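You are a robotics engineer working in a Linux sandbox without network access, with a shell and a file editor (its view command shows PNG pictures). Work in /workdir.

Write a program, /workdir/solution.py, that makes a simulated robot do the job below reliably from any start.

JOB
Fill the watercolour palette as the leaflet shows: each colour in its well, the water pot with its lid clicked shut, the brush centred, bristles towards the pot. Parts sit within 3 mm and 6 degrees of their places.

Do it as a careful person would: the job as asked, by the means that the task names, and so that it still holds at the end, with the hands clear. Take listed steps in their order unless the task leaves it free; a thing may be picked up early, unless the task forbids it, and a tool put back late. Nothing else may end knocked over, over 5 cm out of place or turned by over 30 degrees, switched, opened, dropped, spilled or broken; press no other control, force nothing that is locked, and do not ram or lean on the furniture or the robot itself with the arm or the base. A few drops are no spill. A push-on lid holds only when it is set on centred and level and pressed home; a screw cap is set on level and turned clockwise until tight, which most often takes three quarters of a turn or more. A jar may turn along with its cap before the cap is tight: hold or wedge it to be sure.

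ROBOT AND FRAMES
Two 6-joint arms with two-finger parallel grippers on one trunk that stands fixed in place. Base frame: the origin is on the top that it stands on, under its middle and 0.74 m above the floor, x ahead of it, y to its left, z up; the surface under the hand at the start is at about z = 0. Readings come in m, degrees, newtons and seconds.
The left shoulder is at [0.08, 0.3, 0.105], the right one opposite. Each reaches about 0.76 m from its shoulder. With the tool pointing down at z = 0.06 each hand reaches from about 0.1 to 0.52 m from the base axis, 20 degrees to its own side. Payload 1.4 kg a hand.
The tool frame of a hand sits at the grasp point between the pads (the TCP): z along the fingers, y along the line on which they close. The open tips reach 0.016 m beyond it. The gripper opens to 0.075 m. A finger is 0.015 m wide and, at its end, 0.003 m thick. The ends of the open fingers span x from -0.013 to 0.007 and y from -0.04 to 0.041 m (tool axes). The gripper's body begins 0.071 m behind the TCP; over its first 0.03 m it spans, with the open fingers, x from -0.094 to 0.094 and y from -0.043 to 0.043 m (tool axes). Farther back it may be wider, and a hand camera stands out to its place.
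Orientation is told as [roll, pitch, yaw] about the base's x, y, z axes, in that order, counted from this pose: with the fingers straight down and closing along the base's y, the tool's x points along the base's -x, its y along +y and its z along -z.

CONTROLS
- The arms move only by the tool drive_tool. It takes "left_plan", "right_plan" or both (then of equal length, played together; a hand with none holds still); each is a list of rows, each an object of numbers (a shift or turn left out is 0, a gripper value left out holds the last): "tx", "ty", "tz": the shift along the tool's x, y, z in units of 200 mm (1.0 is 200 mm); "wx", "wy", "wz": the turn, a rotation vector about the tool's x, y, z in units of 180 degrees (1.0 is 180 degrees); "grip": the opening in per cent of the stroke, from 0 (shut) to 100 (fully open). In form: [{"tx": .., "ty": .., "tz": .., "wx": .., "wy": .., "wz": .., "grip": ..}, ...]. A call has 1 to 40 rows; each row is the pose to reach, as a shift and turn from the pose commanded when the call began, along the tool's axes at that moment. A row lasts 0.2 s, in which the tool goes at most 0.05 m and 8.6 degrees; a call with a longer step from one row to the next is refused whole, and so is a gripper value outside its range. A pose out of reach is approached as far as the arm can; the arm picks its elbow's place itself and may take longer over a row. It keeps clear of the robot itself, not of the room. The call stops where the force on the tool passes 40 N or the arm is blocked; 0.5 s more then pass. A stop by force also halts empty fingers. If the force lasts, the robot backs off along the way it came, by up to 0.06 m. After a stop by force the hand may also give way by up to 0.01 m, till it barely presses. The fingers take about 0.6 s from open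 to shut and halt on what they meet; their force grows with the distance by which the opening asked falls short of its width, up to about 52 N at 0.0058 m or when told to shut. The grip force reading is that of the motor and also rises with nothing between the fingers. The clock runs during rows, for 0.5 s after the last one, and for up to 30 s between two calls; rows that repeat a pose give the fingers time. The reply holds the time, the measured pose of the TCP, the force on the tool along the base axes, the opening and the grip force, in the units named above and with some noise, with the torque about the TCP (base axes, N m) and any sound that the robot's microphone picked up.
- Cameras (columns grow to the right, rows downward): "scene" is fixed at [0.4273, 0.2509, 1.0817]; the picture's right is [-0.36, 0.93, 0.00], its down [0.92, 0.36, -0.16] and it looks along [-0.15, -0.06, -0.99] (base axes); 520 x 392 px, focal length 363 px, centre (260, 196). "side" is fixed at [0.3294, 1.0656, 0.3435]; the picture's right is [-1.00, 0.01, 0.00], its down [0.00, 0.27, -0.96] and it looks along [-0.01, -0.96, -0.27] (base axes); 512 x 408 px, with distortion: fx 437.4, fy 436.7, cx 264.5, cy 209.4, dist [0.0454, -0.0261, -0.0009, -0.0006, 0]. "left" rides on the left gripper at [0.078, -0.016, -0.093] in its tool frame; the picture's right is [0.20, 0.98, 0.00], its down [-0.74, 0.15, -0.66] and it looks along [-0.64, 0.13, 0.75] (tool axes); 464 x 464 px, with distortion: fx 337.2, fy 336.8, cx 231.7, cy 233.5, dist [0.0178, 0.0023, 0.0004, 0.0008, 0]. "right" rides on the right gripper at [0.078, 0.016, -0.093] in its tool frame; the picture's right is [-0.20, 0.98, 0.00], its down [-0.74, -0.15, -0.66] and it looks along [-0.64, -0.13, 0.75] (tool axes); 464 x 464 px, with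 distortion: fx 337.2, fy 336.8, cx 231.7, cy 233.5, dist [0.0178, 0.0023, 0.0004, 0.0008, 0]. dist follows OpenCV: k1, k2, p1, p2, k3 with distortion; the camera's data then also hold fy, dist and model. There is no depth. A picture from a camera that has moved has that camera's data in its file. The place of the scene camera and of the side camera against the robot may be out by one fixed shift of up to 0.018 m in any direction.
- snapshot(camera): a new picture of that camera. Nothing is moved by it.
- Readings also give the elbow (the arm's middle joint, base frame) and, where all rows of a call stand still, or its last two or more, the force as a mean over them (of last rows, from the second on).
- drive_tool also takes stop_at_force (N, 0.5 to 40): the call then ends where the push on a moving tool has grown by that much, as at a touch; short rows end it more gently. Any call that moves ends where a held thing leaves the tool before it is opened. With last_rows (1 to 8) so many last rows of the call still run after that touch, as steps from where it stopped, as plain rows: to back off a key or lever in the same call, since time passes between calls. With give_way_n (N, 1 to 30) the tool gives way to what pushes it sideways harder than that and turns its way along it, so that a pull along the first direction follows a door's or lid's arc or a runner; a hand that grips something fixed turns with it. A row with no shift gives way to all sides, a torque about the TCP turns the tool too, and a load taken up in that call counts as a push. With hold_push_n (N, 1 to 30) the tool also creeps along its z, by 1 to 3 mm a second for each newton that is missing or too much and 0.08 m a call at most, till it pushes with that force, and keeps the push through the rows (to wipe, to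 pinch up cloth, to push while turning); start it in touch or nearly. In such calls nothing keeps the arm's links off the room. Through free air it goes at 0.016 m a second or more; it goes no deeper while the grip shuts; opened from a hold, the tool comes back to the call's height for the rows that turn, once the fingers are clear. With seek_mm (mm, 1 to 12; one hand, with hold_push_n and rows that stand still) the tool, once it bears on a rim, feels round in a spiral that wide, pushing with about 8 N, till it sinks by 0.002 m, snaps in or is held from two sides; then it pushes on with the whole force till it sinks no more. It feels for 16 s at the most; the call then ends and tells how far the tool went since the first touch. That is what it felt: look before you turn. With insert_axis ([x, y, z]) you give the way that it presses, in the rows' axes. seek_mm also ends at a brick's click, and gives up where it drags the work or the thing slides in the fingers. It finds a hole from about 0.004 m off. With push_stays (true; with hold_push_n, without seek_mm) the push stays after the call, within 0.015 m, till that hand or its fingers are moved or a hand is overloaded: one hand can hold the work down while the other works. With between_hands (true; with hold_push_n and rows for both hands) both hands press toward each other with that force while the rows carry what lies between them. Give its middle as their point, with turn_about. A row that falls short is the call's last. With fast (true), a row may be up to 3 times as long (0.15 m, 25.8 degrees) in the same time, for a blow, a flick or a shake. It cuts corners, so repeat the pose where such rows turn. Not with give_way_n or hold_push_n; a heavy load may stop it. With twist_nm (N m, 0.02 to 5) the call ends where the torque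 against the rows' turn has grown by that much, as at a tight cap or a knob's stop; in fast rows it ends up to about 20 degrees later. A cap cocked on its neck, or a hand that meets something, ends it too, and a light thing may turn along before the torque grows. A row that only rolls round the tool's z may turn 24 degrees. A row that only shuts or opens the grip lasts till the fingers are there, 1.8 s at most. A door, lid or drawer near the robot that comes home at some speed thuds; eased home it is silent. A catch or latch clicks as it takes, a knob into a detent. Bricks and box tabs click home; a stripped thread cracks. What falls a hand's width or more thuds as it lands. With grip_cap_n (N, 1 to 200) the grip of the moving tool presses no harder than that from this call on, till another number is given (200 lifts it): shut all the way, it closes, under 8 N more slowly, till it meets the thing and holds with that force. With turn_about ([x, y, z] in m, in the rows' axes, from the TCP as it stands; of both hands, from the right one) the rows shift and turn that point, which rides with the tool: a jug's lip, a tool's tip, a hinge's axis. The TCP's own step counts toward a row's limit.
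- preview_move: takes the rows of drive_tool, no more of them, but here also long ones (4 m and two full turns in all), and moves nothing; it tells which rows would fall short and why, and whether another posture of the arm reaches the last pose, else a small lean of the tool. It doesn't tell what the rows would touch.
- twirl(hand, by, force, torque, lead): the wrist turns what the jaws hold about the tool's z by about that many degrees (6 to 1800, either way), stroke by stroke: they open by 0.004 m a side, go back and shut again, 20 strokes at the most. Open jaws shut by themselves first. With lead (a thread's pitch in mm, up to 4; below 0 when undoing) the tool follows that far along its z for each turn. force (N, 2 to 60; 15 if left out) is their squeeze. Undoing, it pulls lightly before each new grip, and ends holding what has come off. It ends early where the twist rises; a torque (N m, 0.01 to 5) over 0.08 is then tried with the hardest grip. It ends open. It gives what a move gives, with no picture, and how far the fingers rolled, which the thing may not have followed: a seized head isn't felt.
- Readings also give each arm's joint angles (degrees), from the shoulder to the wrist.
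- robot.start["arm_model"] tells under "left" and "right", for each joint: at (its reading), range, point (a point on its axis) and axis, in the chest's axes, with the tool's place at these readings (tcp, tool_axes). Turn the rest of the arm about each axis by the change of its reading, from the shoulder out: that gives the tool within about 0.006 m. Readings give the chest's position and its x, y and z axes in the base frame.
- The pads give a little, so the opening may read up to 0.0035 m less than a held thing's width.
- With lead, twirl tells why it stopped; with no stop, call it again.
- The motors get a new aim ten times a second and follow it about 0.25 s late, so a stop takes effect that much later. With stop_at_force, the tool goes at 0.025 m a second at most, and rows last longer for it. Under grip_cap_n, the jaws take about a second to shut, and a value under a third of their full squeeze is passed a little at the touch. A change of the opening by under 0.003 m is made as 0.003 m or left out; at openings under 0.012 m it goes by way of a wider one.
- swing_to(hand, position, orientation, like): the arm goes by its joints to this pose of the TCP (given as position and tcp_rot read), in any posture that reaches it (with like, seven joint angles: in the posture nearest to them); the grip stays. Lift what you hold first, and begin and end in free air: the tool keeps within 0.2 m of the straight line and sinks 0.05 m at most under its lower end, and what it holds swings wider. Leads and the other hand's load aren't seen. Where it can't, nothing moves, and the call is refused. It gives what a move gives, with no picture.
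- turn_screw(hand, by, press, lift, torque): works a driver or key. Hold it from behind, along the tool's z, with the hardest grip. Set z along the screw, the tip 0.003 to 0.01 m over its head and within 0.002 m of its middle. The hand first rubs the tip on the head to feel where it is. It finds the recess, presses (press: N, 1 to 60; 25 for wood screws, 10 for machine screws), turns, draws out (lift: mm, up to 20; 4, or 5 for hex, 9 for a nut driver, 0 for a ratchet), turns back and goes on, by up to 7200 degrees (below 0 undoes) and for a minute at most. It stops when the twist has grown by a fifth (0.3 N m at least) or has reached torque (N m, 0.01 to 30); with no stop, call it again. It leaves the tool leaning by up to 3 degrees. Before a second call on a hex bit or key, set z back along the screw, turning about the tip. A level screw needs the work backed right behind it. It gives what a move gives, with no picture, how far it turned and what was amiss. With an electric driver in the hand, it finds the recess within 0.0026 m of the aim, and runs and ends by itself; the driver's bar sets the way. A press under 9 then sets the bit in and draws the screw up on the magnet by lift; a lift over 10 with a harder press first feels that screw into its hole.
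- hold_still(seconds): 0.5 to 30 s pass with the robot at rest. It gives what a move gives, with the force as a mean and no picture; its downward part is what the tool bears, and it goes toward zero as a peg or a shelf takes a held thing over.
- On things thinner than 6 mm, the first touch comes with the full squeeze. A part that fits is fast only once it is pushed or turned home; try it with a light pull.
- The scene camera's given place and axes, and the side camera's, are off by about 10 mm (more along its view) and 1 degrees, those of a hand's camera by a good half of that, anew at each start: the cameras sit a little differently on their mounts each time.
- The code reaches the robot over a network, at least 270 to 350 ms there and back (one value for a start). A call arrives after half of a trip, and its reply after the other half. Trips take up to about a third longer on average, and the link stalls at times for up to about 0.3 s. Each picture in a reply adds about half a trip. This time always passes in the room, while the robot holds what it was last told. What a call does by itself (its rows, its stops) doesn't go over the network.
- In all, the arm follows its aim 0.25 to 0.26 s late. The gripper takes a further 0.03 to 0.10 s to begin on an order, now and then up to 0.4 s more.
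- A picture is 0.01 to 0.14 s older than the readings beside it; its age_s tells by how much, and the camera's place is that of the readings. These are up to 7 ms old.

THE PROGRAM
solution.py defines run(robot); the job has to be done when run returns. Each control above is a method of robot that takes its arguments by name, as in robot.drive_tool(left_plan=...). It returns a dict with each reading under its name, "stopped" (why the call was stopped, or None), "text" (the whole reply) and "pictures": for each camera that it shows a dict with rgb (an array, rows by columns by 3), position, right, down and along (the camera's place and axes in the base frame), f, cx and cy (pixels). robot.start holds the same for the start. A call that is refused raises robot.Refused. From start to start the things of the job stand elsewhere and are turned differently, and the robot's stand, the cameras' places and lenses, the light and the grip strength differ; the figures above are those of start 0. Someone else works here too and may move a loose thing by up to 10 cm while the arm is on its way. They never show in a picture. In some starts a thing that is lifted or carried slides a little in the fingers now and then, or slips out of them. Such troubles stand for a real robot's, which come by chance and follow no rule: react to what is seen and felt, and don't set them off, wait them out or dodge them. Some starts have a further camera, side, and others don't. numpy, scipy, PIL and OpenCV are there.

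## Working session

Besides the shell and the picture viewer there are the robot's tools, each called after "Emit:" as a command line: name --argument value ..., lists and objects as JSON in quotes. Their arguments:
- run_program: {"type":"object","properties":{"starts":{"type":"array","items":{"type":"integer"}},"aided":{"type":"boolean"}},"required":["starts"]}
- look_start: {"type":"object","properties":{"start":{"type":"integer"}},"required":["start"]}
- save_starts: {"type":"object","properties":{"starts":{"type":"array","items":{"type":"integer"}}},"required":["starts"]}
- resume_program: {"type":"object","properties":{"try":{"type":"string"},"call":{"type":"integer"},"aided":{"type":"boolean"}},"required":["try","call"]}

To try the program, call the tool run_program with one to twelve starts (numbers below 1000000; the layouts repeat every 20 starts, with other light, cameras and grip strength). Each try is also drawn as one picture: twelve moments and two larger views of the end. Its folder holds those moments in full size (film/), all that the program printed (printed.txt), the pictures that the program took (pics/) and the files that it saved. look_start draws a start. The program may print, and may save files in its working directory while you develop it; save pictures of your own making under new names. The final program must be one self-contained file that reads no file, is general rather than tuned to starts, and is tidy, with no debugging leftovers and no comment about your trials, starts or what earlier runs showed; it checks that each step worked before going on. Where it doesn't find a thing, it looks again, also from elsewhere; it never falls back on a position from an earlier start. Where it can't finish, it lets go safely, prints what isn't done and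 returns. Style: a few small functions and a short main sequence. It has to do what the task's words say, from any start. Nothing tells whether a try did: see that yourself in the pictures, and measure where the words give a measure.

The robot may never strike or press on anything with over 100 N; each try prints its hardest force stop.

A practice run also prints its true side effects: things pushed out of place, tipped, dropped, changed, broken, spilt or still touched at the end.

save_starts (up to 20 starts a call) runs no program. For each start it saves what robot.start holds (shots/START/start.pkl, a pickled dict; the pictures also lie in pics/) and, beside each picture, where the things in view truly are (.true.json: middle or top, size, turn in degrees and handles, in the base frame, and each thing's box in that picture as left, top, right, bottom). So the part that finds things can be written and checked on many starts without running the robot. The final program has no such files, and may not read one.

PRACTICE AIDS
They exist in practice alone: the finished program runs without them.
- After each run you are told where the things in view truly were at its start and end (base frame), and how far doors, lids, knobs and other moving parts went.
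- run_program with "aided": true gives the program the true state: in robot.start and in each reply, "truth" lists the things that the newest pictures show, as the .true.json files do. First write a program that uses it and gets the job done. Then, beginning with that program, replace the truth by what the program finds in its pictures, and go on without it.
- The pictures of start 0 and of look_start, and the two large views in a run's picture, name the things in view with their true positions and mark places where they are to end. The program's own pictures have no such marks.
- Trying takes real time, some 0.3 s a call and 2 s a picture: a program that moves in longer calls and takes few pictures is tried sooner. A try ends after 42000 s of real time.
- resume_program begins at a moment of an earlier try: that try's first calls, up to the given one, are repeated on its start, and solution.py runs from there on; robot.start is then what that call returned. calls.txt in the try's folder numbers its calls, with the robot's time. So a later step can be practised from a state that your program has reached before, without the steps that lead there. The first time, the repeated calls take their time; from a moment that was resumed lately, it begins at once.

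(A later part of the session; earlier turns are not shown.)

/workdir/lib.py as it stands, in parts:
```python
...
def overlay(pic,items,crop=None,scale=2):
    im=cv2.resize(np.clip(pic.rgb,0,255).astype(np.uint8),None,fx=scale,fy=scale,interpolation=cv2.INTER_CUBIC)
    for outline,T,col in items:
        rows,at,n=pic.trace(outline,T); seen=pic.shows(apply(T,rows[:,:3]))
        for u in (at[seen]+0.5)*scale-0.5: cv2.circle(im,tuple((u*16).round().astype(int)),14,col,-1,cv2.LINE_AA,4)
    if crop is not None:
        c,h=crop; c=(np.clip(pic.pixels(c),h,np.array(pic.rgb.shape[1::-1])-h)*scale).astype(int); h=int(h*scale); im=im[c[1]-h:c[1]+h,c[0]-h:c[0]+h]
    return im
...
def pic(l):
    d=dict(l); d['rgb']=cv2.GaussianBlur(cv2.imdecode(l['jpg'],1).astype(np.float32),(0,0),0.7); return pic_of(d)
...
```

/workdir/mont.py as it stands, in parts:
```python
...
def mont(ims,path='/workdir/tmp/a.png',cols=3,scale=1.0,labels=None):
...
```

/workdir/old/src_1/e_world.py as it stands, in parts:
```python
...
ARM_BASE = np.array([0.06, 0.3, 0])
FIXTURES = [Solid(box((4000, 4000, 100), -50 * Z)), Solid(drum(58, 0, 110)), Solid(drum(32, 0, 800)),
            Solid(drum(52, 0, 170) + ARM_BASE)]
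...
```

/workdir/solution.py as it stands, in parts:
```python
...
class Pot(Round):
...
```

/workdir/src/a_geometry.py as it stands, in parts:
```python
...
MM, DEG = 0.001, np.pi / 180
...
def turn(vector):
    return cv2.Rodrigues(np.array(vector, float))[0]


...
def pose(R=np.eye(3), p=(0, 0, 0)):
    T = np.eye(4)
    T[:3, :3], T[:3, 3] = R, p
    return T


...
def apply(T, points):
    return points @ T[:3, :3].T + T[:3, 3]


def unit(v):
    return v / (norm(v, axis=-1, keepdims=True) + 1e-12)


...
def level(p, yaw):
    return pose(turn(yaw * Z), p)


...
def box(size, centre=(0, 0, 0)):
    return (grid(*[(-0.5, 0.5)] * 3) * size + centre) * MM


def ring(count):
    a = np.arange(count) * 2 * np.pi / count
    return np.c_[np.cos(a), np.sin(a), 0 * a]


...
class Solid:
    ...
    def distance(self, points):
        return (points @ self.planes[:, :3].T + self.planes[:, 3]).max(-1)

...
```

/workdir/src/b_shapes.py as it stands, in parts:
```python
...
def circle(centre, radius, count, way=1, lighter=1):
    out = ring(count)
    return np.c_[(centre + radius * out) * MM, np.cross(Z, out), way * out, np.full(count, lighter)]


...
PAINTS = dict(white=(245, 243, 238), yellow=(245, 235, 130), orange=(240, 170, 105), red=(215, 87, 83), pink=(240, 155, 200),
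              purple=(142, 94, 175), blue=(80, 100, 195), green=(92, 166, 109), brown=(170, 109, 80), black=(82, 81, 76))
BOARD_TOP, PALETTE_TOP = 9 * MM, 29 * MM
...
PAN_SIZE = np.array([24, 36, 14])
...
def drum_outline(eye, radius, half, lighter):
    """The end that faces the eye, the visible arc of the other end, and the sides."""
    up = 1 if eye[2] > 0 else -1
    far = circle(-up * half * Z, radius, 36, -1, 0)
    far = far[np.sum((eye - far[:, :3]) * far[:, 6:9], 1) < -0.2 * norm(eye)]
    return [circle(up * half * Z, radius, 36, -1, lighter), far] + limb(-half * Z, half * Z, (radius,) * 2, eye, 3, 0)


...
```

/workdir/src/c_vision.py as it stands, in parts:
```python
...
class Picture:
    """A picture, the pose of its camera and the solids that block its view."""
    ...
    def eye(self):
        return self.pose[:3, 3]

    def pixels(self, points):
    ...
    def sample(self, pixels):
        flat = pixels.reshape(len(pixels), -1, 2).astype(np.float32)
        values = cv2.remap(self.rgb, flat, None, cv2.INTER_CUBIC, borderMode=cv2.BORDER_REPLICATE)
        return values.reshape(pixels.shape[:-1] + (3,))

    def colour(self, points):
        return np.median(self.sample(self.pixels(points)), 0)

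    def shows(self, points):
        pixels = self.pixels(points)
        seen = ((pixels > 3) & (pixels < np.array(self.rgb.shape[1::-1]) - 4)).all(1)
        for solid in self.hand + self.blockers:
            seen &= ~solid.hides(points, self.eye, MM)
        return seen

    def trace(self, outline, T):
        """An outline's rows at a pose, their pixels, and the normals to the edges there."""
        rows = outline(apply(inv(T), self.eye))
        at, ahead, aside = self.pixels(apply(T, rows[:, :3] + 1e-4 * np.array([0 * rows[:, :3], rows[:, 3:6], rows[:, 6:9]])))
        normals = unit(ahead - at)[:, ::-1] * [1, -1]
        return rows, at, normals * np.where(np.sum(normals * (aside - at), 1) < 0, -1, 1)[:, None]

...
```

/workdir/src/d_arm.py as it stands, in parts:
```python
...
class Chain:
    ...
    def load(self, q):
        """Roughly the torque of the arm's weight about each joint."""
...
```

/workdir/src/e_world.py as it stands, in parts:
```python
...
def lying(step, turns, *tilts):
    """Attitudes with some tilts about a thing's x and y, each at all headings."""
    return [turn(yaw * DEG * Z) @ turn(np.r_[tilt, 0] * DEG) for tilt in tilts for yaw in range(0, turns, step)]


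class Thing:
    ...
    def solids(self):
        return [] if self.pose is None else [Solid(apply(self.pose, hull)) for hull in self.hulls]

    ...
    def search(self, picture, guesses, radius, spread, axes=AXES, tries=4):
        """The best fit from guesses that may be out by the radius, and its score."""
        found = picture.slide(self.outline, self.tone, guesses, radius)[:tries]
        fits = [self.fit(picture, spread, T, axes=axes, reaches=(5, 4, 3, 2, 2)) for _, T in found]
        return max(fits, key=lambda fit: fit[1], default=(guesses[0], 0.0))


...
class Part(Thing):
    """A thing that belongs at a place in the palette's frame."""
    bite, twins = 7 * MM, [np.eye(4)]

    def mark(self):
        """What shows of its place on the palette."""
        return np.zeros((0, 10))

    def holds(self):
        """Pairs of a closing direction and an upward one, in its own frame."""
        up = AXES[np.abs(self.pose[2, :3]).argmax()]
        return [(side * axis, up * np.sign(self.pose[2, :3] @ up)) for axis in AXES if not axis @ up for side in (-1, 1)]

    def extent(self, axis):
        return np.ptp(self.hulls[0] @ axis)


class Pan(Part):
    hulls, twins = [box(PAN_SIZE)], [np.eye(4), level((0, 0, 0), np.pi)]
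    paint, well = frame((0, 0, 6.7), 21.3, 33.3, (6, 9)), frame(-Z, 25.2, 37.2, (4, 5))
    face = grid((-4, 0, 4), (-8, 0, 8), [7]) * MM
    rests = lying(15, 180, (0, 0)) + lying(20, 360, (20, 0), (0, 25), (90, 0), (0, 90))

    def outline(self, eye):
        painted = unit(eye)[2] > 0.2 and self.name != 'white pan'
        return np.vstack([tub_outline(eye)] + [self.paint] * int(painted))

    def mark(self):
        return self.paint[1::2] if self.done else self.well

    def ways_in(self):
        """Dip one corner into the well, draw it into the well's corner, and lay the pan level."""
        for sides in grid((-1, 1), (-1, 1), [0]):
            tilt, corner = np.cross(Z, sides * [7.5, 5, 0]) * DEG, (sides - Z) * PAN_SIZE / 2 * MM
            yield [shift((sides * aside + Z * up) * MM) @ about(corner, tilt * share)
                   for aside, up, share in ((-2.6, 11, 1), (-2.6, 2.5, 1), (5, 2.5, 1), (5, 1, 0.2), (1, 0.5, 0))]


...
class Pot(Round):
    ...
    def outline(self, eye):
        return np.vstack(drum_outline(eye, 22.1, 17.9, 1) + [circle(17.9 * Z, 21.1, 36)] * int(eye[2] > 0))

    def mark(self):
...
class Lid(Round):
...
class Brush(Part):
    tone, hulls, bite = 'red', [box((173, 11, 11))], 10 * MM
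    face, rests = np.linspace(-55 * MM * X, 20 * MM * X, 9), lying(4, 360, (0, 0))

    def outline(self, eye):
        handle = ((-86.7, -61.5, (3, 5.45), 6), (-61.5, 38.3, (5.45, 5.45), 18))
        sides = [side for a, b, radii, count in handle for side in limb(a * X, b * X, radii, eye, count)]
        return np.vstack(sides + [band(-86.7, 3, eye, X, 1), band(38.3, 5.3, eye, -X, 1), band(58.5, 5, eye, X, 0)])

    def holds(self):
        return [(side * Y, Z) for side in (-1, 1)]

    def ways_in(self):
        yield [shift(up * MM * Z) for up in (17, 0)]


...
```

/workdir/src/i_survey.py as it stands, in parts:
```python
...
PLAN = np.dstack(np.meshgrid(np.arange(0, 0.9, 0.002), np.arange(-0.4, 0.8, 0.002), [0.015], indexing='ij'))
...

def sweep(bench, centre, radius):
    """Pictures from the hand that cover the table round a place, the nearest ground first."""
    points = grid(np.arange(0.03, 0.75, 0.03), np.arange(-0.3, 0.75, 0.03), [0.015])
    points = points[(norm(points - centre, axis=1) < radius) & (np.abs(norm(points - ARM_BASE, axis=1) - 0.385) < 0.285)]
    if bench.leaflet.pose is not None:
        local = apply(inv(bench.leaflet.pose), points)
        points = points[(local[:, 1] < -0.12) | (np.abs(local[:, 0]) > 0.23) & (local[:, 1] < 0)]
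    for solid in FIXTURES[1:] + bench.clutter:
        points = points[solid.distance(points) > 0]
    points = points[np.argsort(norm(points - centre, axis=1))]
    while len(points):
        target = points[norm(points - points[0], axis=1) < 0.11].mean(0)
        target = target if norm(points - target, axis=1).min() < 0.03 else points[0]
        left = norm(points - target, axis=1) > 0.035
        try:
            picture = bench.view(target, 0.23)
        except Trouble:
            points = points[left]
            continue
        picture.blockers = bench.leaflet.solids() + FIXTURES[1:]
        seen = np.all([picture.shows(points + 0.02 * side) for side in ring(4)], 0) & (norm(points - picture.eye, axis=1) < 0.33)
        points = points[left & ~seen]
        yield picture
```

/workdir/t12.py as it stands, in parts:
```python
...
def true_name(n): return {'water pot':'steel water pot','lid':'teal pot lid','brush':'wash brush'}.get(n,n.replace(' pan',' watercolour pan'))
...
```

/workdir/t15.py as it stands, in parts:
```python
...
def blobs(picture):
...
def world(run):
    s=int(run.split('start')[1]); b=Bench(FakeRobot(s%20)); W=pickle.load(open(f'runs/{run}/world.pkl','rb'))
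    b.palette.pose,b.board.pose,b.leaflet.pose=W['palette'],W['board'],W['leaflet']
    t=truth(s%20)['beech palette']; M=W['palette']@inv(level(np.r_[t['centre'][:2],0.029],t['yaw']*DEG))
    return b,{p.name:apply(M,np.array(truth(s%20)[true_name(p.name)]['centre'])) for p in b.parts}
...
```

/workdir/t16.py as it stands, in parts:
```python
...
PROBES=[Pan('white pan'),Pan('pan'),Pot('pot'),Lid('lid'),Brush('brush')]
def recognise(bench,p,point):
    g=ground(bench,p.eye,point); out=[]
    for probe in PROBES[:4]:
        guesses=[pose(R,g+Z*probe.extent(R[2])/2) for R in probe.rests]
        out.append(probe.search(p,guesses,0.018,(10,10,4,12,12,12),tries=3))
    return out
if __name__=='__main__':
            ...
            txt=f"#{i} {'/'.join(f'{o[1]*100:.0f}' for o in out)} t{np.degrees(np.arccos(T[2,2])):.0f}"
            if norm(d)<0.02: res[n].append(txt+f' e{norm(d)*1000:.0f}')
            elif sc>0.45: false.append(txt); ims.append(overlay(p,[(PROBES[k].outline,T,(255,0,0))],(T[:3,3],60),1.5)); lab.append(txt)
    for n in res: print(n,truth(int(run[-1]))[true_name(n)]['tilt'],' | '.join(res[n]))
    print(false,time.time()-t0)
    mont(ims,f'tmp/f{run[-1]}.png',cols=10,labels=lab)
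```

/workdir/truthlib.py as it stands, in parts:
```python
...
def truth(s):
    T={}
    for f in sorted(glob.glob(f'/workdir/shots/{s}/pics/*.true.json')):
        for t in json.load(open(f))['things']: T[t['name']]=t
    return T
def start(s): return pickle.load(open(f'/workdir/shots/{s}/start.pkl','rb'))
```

```bash
cd /workdir && python3 - <<'E'
s=open('t16.py').read()
s=s.replace("""        out.append(probe.search(p,guesses,0.018,(10,10,4,12,12,12),tries=3))
""","""        T,sc=probe.search(p,guesses,0.018,(10,10,4,12,12,12),tries=3); out.append((T,sc*p.shows(apply(T,probe.hulls[0])).mean()**2))
""").replace("if norm(d)<0.02:","if sc<0.4: continue\n            if norm(d)<0.02:").replace("elif sc>0.45","elif sc>0.5").replace("lab.append(txt)","lab.append(txt[1:])")
s=s.replace("print(false,time","print(len(false),time")
open('t16.py','w').write(s)
E
python3 t16.py > tmp/o.txt; cut -c1-260 tmp/o.txt; python3 -c "
import cv2,numpy as np
a,b=cv2.imread('/workdir/tmp/f0.png'),cv2.imread('/workdir/tmp/f3.png'); cv2.imwrite('/workdir/tmp/a.png',np.vstack([a,b]))"
```

```text
white pan 0 #12 43/24/11/10 t1 e3 | #15 81/61/28/24 t9 e5 | #28 79/73/21/21 t2 e6 | #35 50/29/11/8 t5 e8
yellow pan 14 #20 84/62/27/37 t13 e3 | #21 62/62/19/29 t16 e5
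orange pan 15 #26 62/68/30/33 t14 e5 | #28 82/71/24/35 t13 e7 | #32 81/66/30/29 t27 e6 | #35 43/42/21/16 t17 e7
red pan 18 #18 59/24/15/15 t17 e4 | #20 81/73/26/32 t17 e3 | #21 78/66/21/26 t18 e3 | #31 74/78/23/20 t17 e5
pink pan 0 #10 76/74/21/26 t6 e3 | #14 80/69/23/30 t2 e4
purple pan 0 #16 45/43/21/13 t3 e5 | #19 71/72/25/25 t3 e5 | #28 84/78/40/27 t2 e5 | #29 50/64/16/28 t3 e5 | #33 45/62/14/26 t3 e5
blue pan 0 #14 83/79/20/23 t3 e3 | #17 84/72/28/33 t3 e6 | #24 83/77/25/25 t11 e6
green pan 0 #19 60/47/22/32 t10 e14 | #28 78/72/26/35 t7 e5 | #29 47/42/23/30 t28 e12 | #35 46/43/10/15 t3 e8
brown pan 0 #18 56/64/22/28 t2 e3
black pan 28 #7 77/63/30/40 t28 e4
water pot 0 #15 33/25/49/31 t1 e3
lid 11 #15 5/11/10/43 t12 e9 | #15 38/42/38/48 t11 e4 | #32 32/30/60/65 t11 e6
brush 9 
8 63.93206834793091
white pan 0 #15 84/73/25/17 t7 e3
yellow pan 0 #8 49/39/24/20 t0 e2 | #10 85/71/26/23 t1 e2 | #19 79/72/24/22 t7 e3 | #24 78/72/24/34 t1 e2
orange pan 25 #27 79/75/25/26 t20 e7 | #40 61/59/9/11 t24 e5 | #41 73/63/20/28 t23 e4 | #41 73/63/16/25 t24 e7
red pan 14 #19 88/72/31/34 t14 e4 | #23 88/77/33/32 t13 e4 | #24 88/72/14/28 t14 e4 | #28 84/72/15/28 t15 e6
pink pan 0 #8 82/72/16/21 t2 e2 | #19 79/76/25/14 t6 e2
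purple pan 0 #17 80/78/20/21 t28 e5 | #21 70/53/22/34 t14 e7 | #21 70/50/23/30 t14 e9 | #25 70/57/24/33 t17 e7 | #29 59/54/10/14 t2 e3 | #30 33/42/12/10 t1 e1 | #31 84/77/30/26 t3 e7 | #33 65/56/20/32 t13 e5 | #33 62/54/21/30 t15 e10 | #39 82/73/25/29 t5 e5
blue pan 31 #28 93/64/20/27 t29 e2
green pan 0 #16 78/75/22/28 t2 e2 | #21 50/46/19/23 t6 e5 | #25 82/77/32/30 t5 e5 | #31 85/77/16/27 t3 e4
brown pan 0 #19 81/73/12/18 t0 e2 | #23 70/58/26/21 t3 e6 | #24 81/71/26/29 t1 e3
black pan 0 #7 78/71/34/35 t1 e2 | #8 40/28/13/15 t15 e4 | #10 77/76/12/23 t0 e1 | #14 86/71/18/15 t2 e6
water pot 0 
lid 15 #15 21/31/35/76 t15 e2 | #17 32/29/36/78 t15 e2 | #17 10/10/20/58 t13 e9 | #29 30/29/37/78 t15 e3 | #30 34/31/54/79 t15 e2 | #31 27/26/45/78 t14 e3 | #39 34/34/39/81 t15 e2
brush 9 
11 68.1655011177063Traceback (most recent call last):
  File "<string>", line 3, in <module>
    a,b=cv2.imread('/workdir/tmp/f0.png'),cv2.imread('/workdir/tmp/f3.png'); cv2.imwrite('/workdir/tmp/a.png',np.vstack([a,b]))
                                                                                                              ~~~~~~~~~^^^^^^^
    return _nx.concatenate(arrs, 0, dtype=dtype, casting=casting)
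           ~~~~~~~~~~~~~~~^^^^^^^^^^^^^^^^^^^^^^^^^^^^^^^^^^^^^^^
ValueError: all the input array dimensions except for the concatenation axis must match exactly, but along dimension 1, the array at index 0 has size 1440 and the array at index 1 has size 1800
```

View /workdir/tmp/a.png

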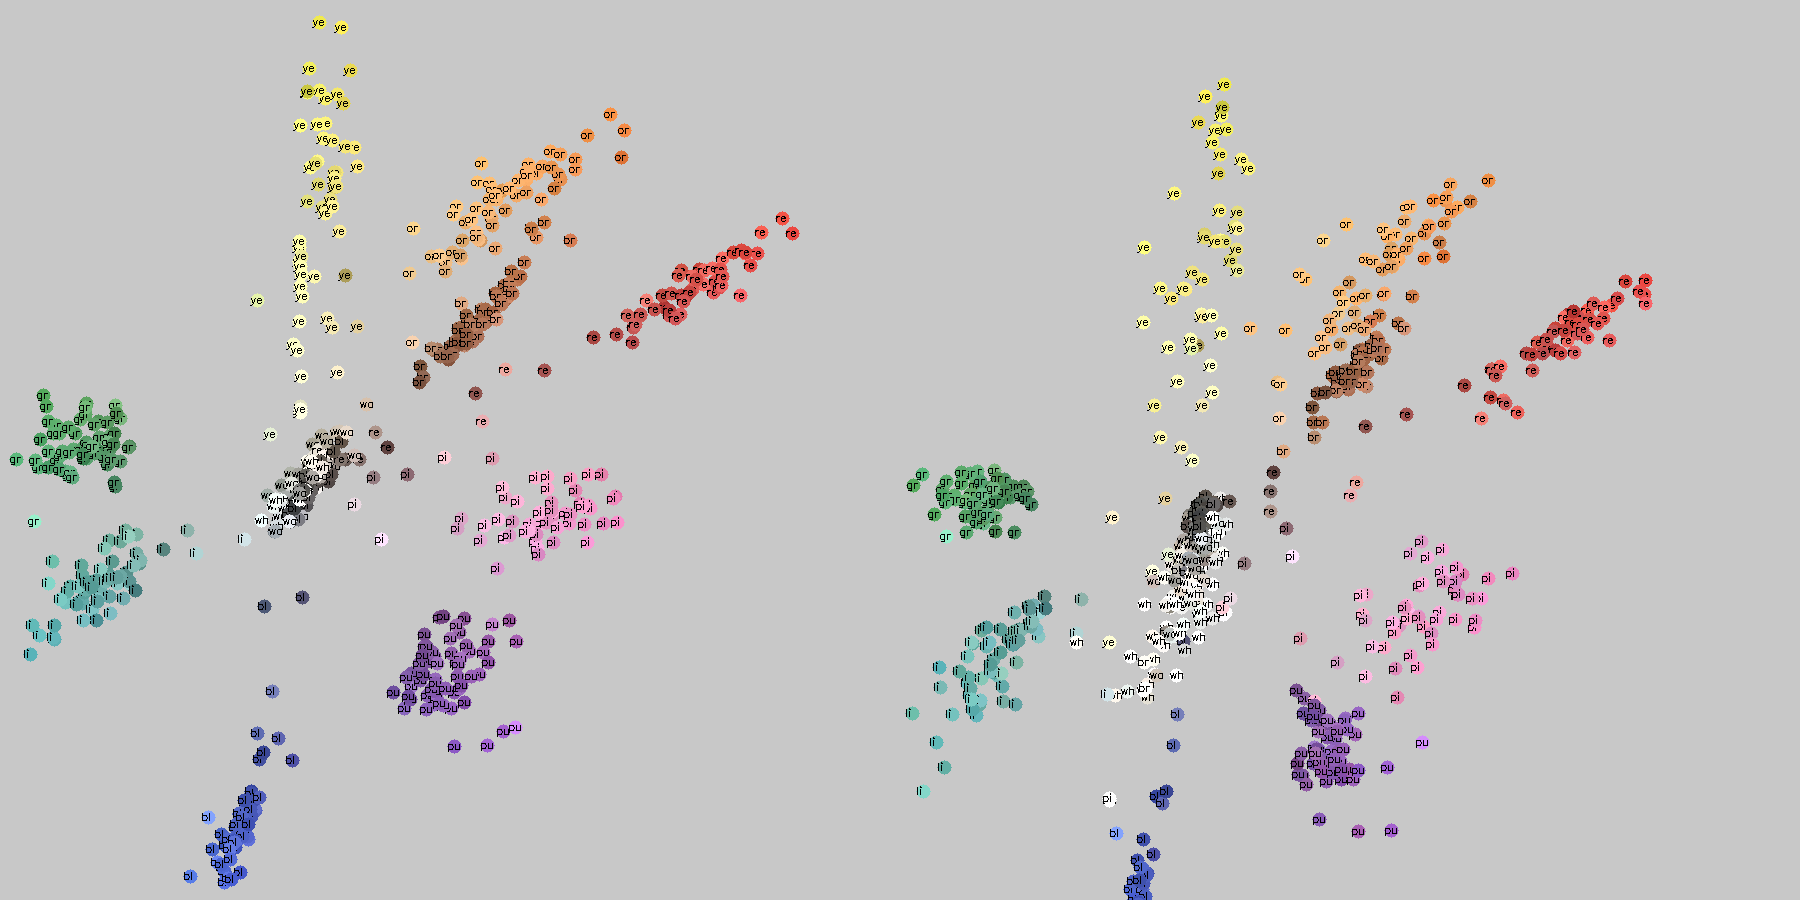

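```bash
cd /workdir && cat > t17.py <<'E'
from t16 import *
ims=[];lab=[]
for run,items in (('011_start0',[(15,'white pan'),(32,'orange pan'),(24,'blue pan'),(19,'green pan'),(29,'green pan'),(15,'water pot'),(32,'lid'),(21,'yellow pan')]),('011_start3',[(17,'purple pan'),(21,'purple pan'),(25,'purple pan'),(33,'purple pan'),(15,'water pot'),(15,'white pan'),(19,'yellow pan'),(41,'orange pan')])):
    b,tr=world(run); L=load(run)['looks']
    for i,n in items:
        p=pic(L[i]); p.blockers=[]; out=recognise(b,p,tr[n]*[1,1,1]); k=2 if n=='water pot' else np.argmax([o[1] for o in out]); T,sc=out[k]
        ims.append(overlay(p,[(PROBES[k].outline,T,(255,0,0))],(tr[n],60 if k<2 else 60),2)); lab.append(f'{i} {k} {sc:.2f} t{np.degrees(np.arccos(T[2,2])):.0f}')
mont(ims,'tmp/b.png',cols=8,labels=lab)
a=[cv2.imread(f'tmp/{n}.png') for n in ('b','f0','f3')]; W=max(x.shape[1] for x in a); cv2.imwrite('tmp/a.png',np.vstack([np.pad(x,((0,0),(0,W-x.shape[1]),(0,0))) for x in a]))
E
python3 t17.py
```

```text
(no output)
```

View /workdir/tmp/a.png

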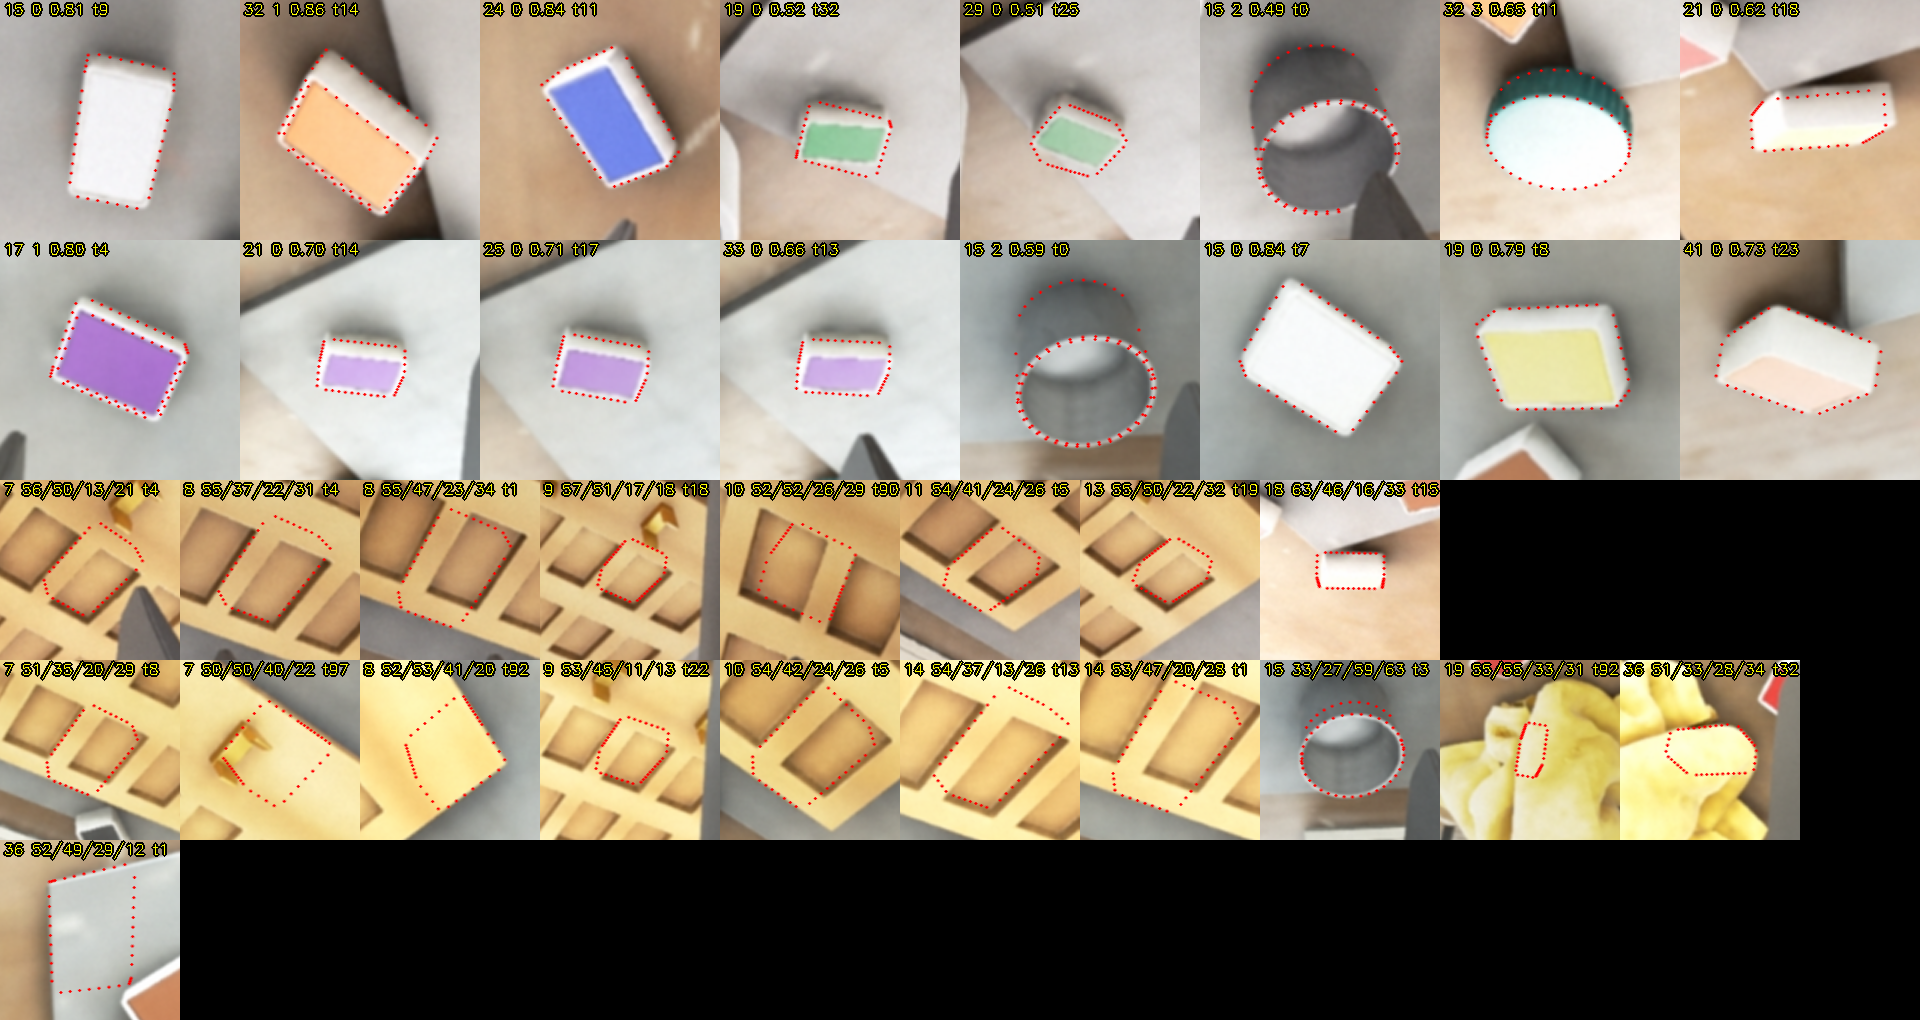

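```bash
cd /workdir && grep -rh -i "snap\|SOUND" runs/010_start12/printed.txt | cut -c1-400 | head; cat > t18.py <<'E'
from t16 import *
cases=[]
for run,i in (('011_start0',15),('011_start3',15),('011_start3',17),('011_start3',11)):
    b,tr=world(run); p=pic(load(run)['looks'][i]); cases.append((p,pose(p=tr['water pot'])))
L=load('010_start12')['looks']
for l in L:
    for f in l['fits']:
        if f['name']=='water pot': cases.append((pic(l),f['T']))
for ro,ri,n in ((22.1,21.1,36),(22.3,20.9,36),(22.5,20.7,36),(22.3,20.9,18)):
    Pot.outline=lambda s,eye: np.vstack([circle(17.9*Z,ro,n,-1,1),circle(17.9*Z,ri,n)]+drum_outline(eye,22.1,17.9,1)[1:])
    print(ro,ri,n,np.array([Pot('p').search(p,[T],0.01,(10,10,4,8,8,8))[1] for p,T in cases]))
E
python3 t18.py
```

```text
   SOUND ['heard: snap']
24 [ 3.2 -0.   4.1] [0.0, -0.5, 14.7] [-0.1  3.7  2.6  0.2  0.2 -0. ] ['left_mean force', 'right_mean force', 'heard'] ['heard: snap']
22.1 21.1 36 [0.59 0.59 0.   0.62 0.75 0.73 0.65 0.71 0.72 0.67 0.73 0.64 0.65 0.74]
22.3 20.9 36 [0.7  0.75 0.   0.77 0.72 0.63 0.51 0.58 0.57 0.55 0.63 0.52 0.54 0.62]
22.5 20.7 36 [0.71 0.78 0.   0.86 0.53 0.46 0.38 0.41 0.4  0.44 0.5  0.43 0.4  0.44]
22.3 20.9 18 [0.7  0.7  0.   0.77 0.68 0.58 0.51 0.55 0.56 0.55 0.66 0.58 0.53 0.57]
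```

```bash
cd /workdir && python3 - <<'E'
p='/workdir/src/e_world.py'; s=open(p).read()
s=s.replace("""        return np.vstack(drum_outline(eye, 22.1, 17.9, 1) + [circle(17.9 * Z, 21.1, 36)] * int(eye[2] > 0))
""","""        blur = max(0.5, 4 * norm(eye))
        return np.vstack(drum_outline(eye, 21.6 + blur, 17.9, 1) + [circle(17.9 * Z, 21.6 - blur, 36)] * int(eye[2] > 0))
""")
s=s.replace('''    bite, twins = 7 * MM, [np.eye(4)]

''','''    bite, twins, flips = 7 * MM, [np.eye(4)], [np.eye(4)]

    def mismatch(self, picture, T):
        """How unlike the part's colour the picture is at a pose, allowing for glare, shade and a colour cast."""
        tint, points = self.look_from(unit(apply(inv(T), picture.eye)))
        points = apply(T, points)[picture.shows(apply(T, points))]
        if tint is None or len(points) < 4:
            return 2.0
        error, glare, shade = picture.colour(points) - tint, 0.35 * np.subtract(255, tint), 0.15 * np.array(tint)
        return np.sqrt(error @ np.linalg.solve(100 * AXES + np.outer(glare, glare) + np.outer(shade, shade), error))

    def look_from(self, side):
        """The colour that it shows to one side, and where."""
        return self.tint, self.face

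''')
s=s.replace('''    def mark(self):
        return self.paint[1::2] if self.done else self.well
''','''    def look_from(self, side):
        tint = self.tint if side[2] > 0.25 else PAINTS['white'] if side[2] < -0.25 else None
        return tint, self.face * np.sign(side[2])

    def mark(self):
        return self.paint[1::2] if self.done else self.well
''')
s=s.replace("""    hulls, twins = [box(PAN_SIZE)], [np.eye(4), level((0, 0, 0), np.pi)]
""","""    hulls, twins, flips = [box(PAN_SIZE)], [np.eye(4), pose(turn(np.pi * Z))], [np.eye(4), pose(turn(np.pi * Y))]
""")
open(p,'w').write(s)

p='/workdir/src/i_survey.py'; s=open(p).read()
s=s[:s.index("def sweep(")]+'''def blobs(picture, least):
    """Places within reach that have edges on all sides as seen from above, the plainest first."""
    plan = cv2.GaussianBlur(picture.sample(picture.pixels(PLAN)), (0, 0), 0.8)
    slope, walls = np.stack(np.gradient(plan, axis=(0, 1)), -1), []
    for x, y, _ in ring(12):
        wall = np.maximum(norm(slope @ [x, y], axis=2) - 0.6 * norm(slope @ [y, -x], axis=2), 0)
        walls.append(np.max([np.roll(wall, (round(r * x), round(r * y)), (0, 1)) for r in range(2, 14)], 0))
    enclosed = cv2.GaussianBlur(np.exp(np.log1p(walls).mean(0)), (0, 0), 3)
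    peaks = (enclosed == cv2.dilate(enclosed, np.ones((15, 15)))) & (enclosed > least)
    points = PLAN[peaks][np.argsort(-enclosed[peaks])]
    return [p for p in points[picture.shows(points)] if 0.09 < norm(p - ARM_BASE) < 0.69]


def ground(bench, eye, point):
    """The place on the palette, the board or the table where a thing lies that is seen through a point."""
    for top, thing in ((PALETTE_TOP, bench.palette), (BOARD_TOP, bench.board), (MM, None)):
        foot = eye + (point - eye) * (top + 0.01 - eye[2]) / (point[2] - eye[2]) - 0.01 * Z
        if thing is None or any(solid.distance(foot - 5 * MM * Z) < 0 for solid in thing.solids()):
            return foot


def sightings(bench, picture, scene, points, wanted):
    """What the things at some points of a picture could be: a part, its pose and a cost for each guess."""
    found = []
    for probe, weight in PROBES:
        parts = [part for part in wanted if type(part) is type(probe)]
        for point in points[:1 if isinstance(probe, Brush) else None] * bool(parts):
            foot = ground(bench, picture.eye, point)
            guesses = [pose(R, foot + Z * probe.extent(R[2]) / 2) for R in probe.rests]
            T, score = probe.search(picture, guesses, 0.6 * probe.extent(Y) + probe.slack, probe.doubt, tries=3)
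            score *= weight * min(0.2 + picture.shows(apply(T, picture.trace(probe.outline, T)[0][:, :3])).mean(), 1)
            for part, flip in itertools.product(parts * int(score > 0.5), probe.flips):
                cost = 15 * (0.8 - score) + 10 * norm(T[:3, 3] - picture.eye) + 3 * ((T @ flip)[2, 2] < -0.7)
                found.append((part, T @ flip, cost + part.mismatch(picture, T @ flip) + part.mismatch(scene, T @ flip)))
    return found


def match(found, wanted):
    """The cheapest way to take one sighting for each part, no two of them at the same place."""
    places, best = [], {}
    for part, T, cost in sorted(found, key=lambda sighting: sighting[2]):
        if all(norm(T[:3, 3] - p) > 0.02 for p in places):
            places.append(T[:3, 3])
        best.setdefault((part, np.argmin([norm(T[:3, 3] - p) for p in places])), (cost, T))
    costs = [[min(best.get((part, i), [UNLIKE])[0], UNLIKE) for i in range(len(places))] for part in wanted]
    pairs = zip(*linear_sum_assignment(costs))
    return {wanted[row]: best[wanted[row], i] for row, i in pairs if costs[row][i] < UNLIKE}


PROBES = [(Pan('white pan'), 0.88), (Pan('pan'), 1), (Pot('pot'), 1), (Lid('lid'), 1), (Brush('brush'), 1)]
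UNLIKE = 13
'''
open(p,'w').write(s)
p='/workdir/src/e_world.py'; s=open(p).read()
s=s.replace("""    bite, twins, flips = 7 * MM, [np.eye(4)], [np.eye(4)]
""","""    bite, twins, flips = 7 * MM, [np.eye(4)], [np.eye(4)]
    slack, doubt = 0, (10, 10, 4, 10, 10, 10)
""")
s=s.replace("""lying(4, 360, (0, 0))
""","""lying(4, 360, (0, 0))
    slack, doubt = 0.1, (10, 10, 4, 2, 2, 5)
""")
open(p,'w').write(s)
E
cat > t19.py <<'E'
from t15 import *
import lib
REG=pickle.load(open('tmp/reg.pkl','rb'))
for run in ('011_start0','011_start3'):
    b,tr=world(run); L=load(run)['looks']; s=int(run[-1]); found=[]; t0=time.time()
    scene=Picture(start(s)['pictures']['scene']); scene.pose=b.palette.pose@inv(REG[s][1])@REG[s][0]; scene.blockers=b.leaflet.solids()
    for i,l in enumerate(L[7:],7):
        p=pic(l); p.blockers=b.leaflet.solids()+FIXTURES[1:]; pts=[q for q in lib.blobs(p,14) if norm(q-p.eye)<0.3]
        found+=sightings(b,p,scene,pts,b.parts)
    m=match(found,b.parts); print(run,len(found),time.time()-t0)
    for part in b.parts:
        own=sorted([round(c,1) for q,T,c in found if q is part and norm(T[:3,3]-tr[part.name])<0.02]); other=sorted([(round(c,1),min(tr,key=lambda n:norm(tr[n]-T[:3,3])) if min(norm(v-T[:3,3]) for v in tr.values())<0.02 else '-') for q,T,c in found if q is part and norm(T[:3,3]-tr[part.name])>0.02])
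        print(part.name,(round(m[part][0],1),((m[part][1][:3,3]-tr[part.name])*1000).round(),round(np.degrees(np.arccos(m[part][1][2,2]))),truth(s)[true_name(part.name)]['tilt']) if part in m else None,own[:3],other[:2])
E
python3 t19.py | sed 's/np.float64//g'
```

```text
011_start0 1249 66.67230415344238
white pan ((4.3), array([ 0., -5.,  4.]), 104, 0) [(4.3), (4.3), (4.4)] [((7.8), 'yellow pan'), ((9.1), '-')]
yellow pan ((6.8), array([-2.,  1.,  1.]), 13, 14) [(6.8), (8.5), (8.6)] [((4.3), 'white pan'), ((7.4), 'white pan')]
orange pan ((2.6), array([ 0., -2.,  5.]), 14, 15) [(2.6), (4.2), (4.2)] [((4.3), 'white pan'), ((7.2), 'red pan')]
red pan ((5.5), array([-2.,  0., -0.]), 18, 18) [(5.5), (5.8), (5.9)] [((4.3), 'white pan'), ((7.4), 'white pan')]
pink pan ((6.9), array([-1.,  2.,  0.]), 2, 0) [(6.9), (7.7), (8.4)] [((4.3), 'white pan'), ((7.4), 'white pan')]
purple pan ((4.4), array([ 2., -4.,  2.]), 1, 0) [(4.4), (4.8), (4.9)] [((4.3), 'white pan'), ((7.4), 'white pan')]
blue pan ((3.3), array([-2.,  1.,  2.]), 3, 0) [(3.3), (4.3), (4.3)] [((4.3), 'white pan'), ((7.4), 'white pan')]
green pan ((5.2), array([-0., -5.,  1.]), 1, 0) [(5.2), (5.7), (8.1)] [((4.3), 'white pan'), ((7.4), 'white pan')]
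brown pan ((5.4), array([-2.,  2.,  5.]), 21, 0) [(5.4), (6.0), (6.5)] [((4.3), 'white pan'), ((6.5), 'red pan')]
black pan ((9.1), array([-51., 150.,  24.]), 103, 28) [(9.7), (16.6)] [((4.3), 'white pan'), ((7.4), 'white pan')]
water pot ((5.6), array([ 2., -3.,  0.]), 1, 0) [(5.6)] [((11.8), '-')]
lid ((5.9), array([ 2., -4., -0.]), 11, 11) [(5.9), (7.8), (7.8)] [((16.3), '-')]
brush ((5.6), array([ 2.,  0., -5.]), 3, 9) [(5.6)] []
011_start3 1535 69.51749420166016
white pan ((4.2), array([-2., -0.,  3.]), 7, 0) [(4.2), (7.1), (7.1)] [((6.1), 'red pan'), ((6.1), 'red pan')]
yellow pan ((4.2), array([-1.,  2., -1.]), 1, 0) [(4.2), (4.8), (5.0)] [((6.1), 'red pan'), ((7.1), 'white pan')]
orange pan ((5.0), array([-1., -0.,  3.]), 23, 25) [(5.0), (5.6), (6.4)] [((6.1), 'brown pan'), ((6.1), 'red pan')]
red pan ((4.0), array([-3.,  0.,  1.]), 14, 14) [(4.0), (4.1), (4.7)] [((7.1), 'white pan'), ((7.1), 'white pan')]
pink pan ((4.0), array([ 1., -1.,  1.]), 1, 0) [(4.0), (4.9), (6.3)] [((6.1), 'red pan'), ((7.1), 'white pan')]
purple pan ((3.7), array([-0.,  1.,  4.]), 8, 0) [(3.7), (4.4), (4.6)] [((6.1), 'red pan'), ((7.1), 'white pan')]
blue pan ((3.8), array([-3.,  0.,  1.]), 30, 31) [(3.8), (6.7), (7.4)] [((6.1), 'red pan'), ((7.1), 'white pan')]
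green pan ((4.2), array([-1.,  1.,  3.]), 5, 0) [(4.2), (4.8), (4.9)] [((6.1), 'red pan'), ((7.1), 'white pan')]
brown pan ((3.7), array([-2., -5.,  2.]), 2, 0) [(3.7), (4.3), (4.7)] [((6.1), 'red pan'), ((7.1), 'white pan')]
black pan ((3.7), array([ 3.,  0., -3.]), 0, 0) [(3.7), (3.9), (4.6)] [((6.1), 'red pan'), ((7.1), 'white pan')]
water pot ((5.2), array([ 0., -1.,  0.]), 1, 0) [(5.2)] [((7.8), 'lid'), ((10.3), '-')]
lid ((4.0), array([-1., -1.,  2.]), 15, 15) [(4.0), (4.0), (4.5)] [((11.1), '-'), ((18.3), '-')]
brush ((4.6), array([1., 2., 3.]), 3, 9) [(4.6)] []
```

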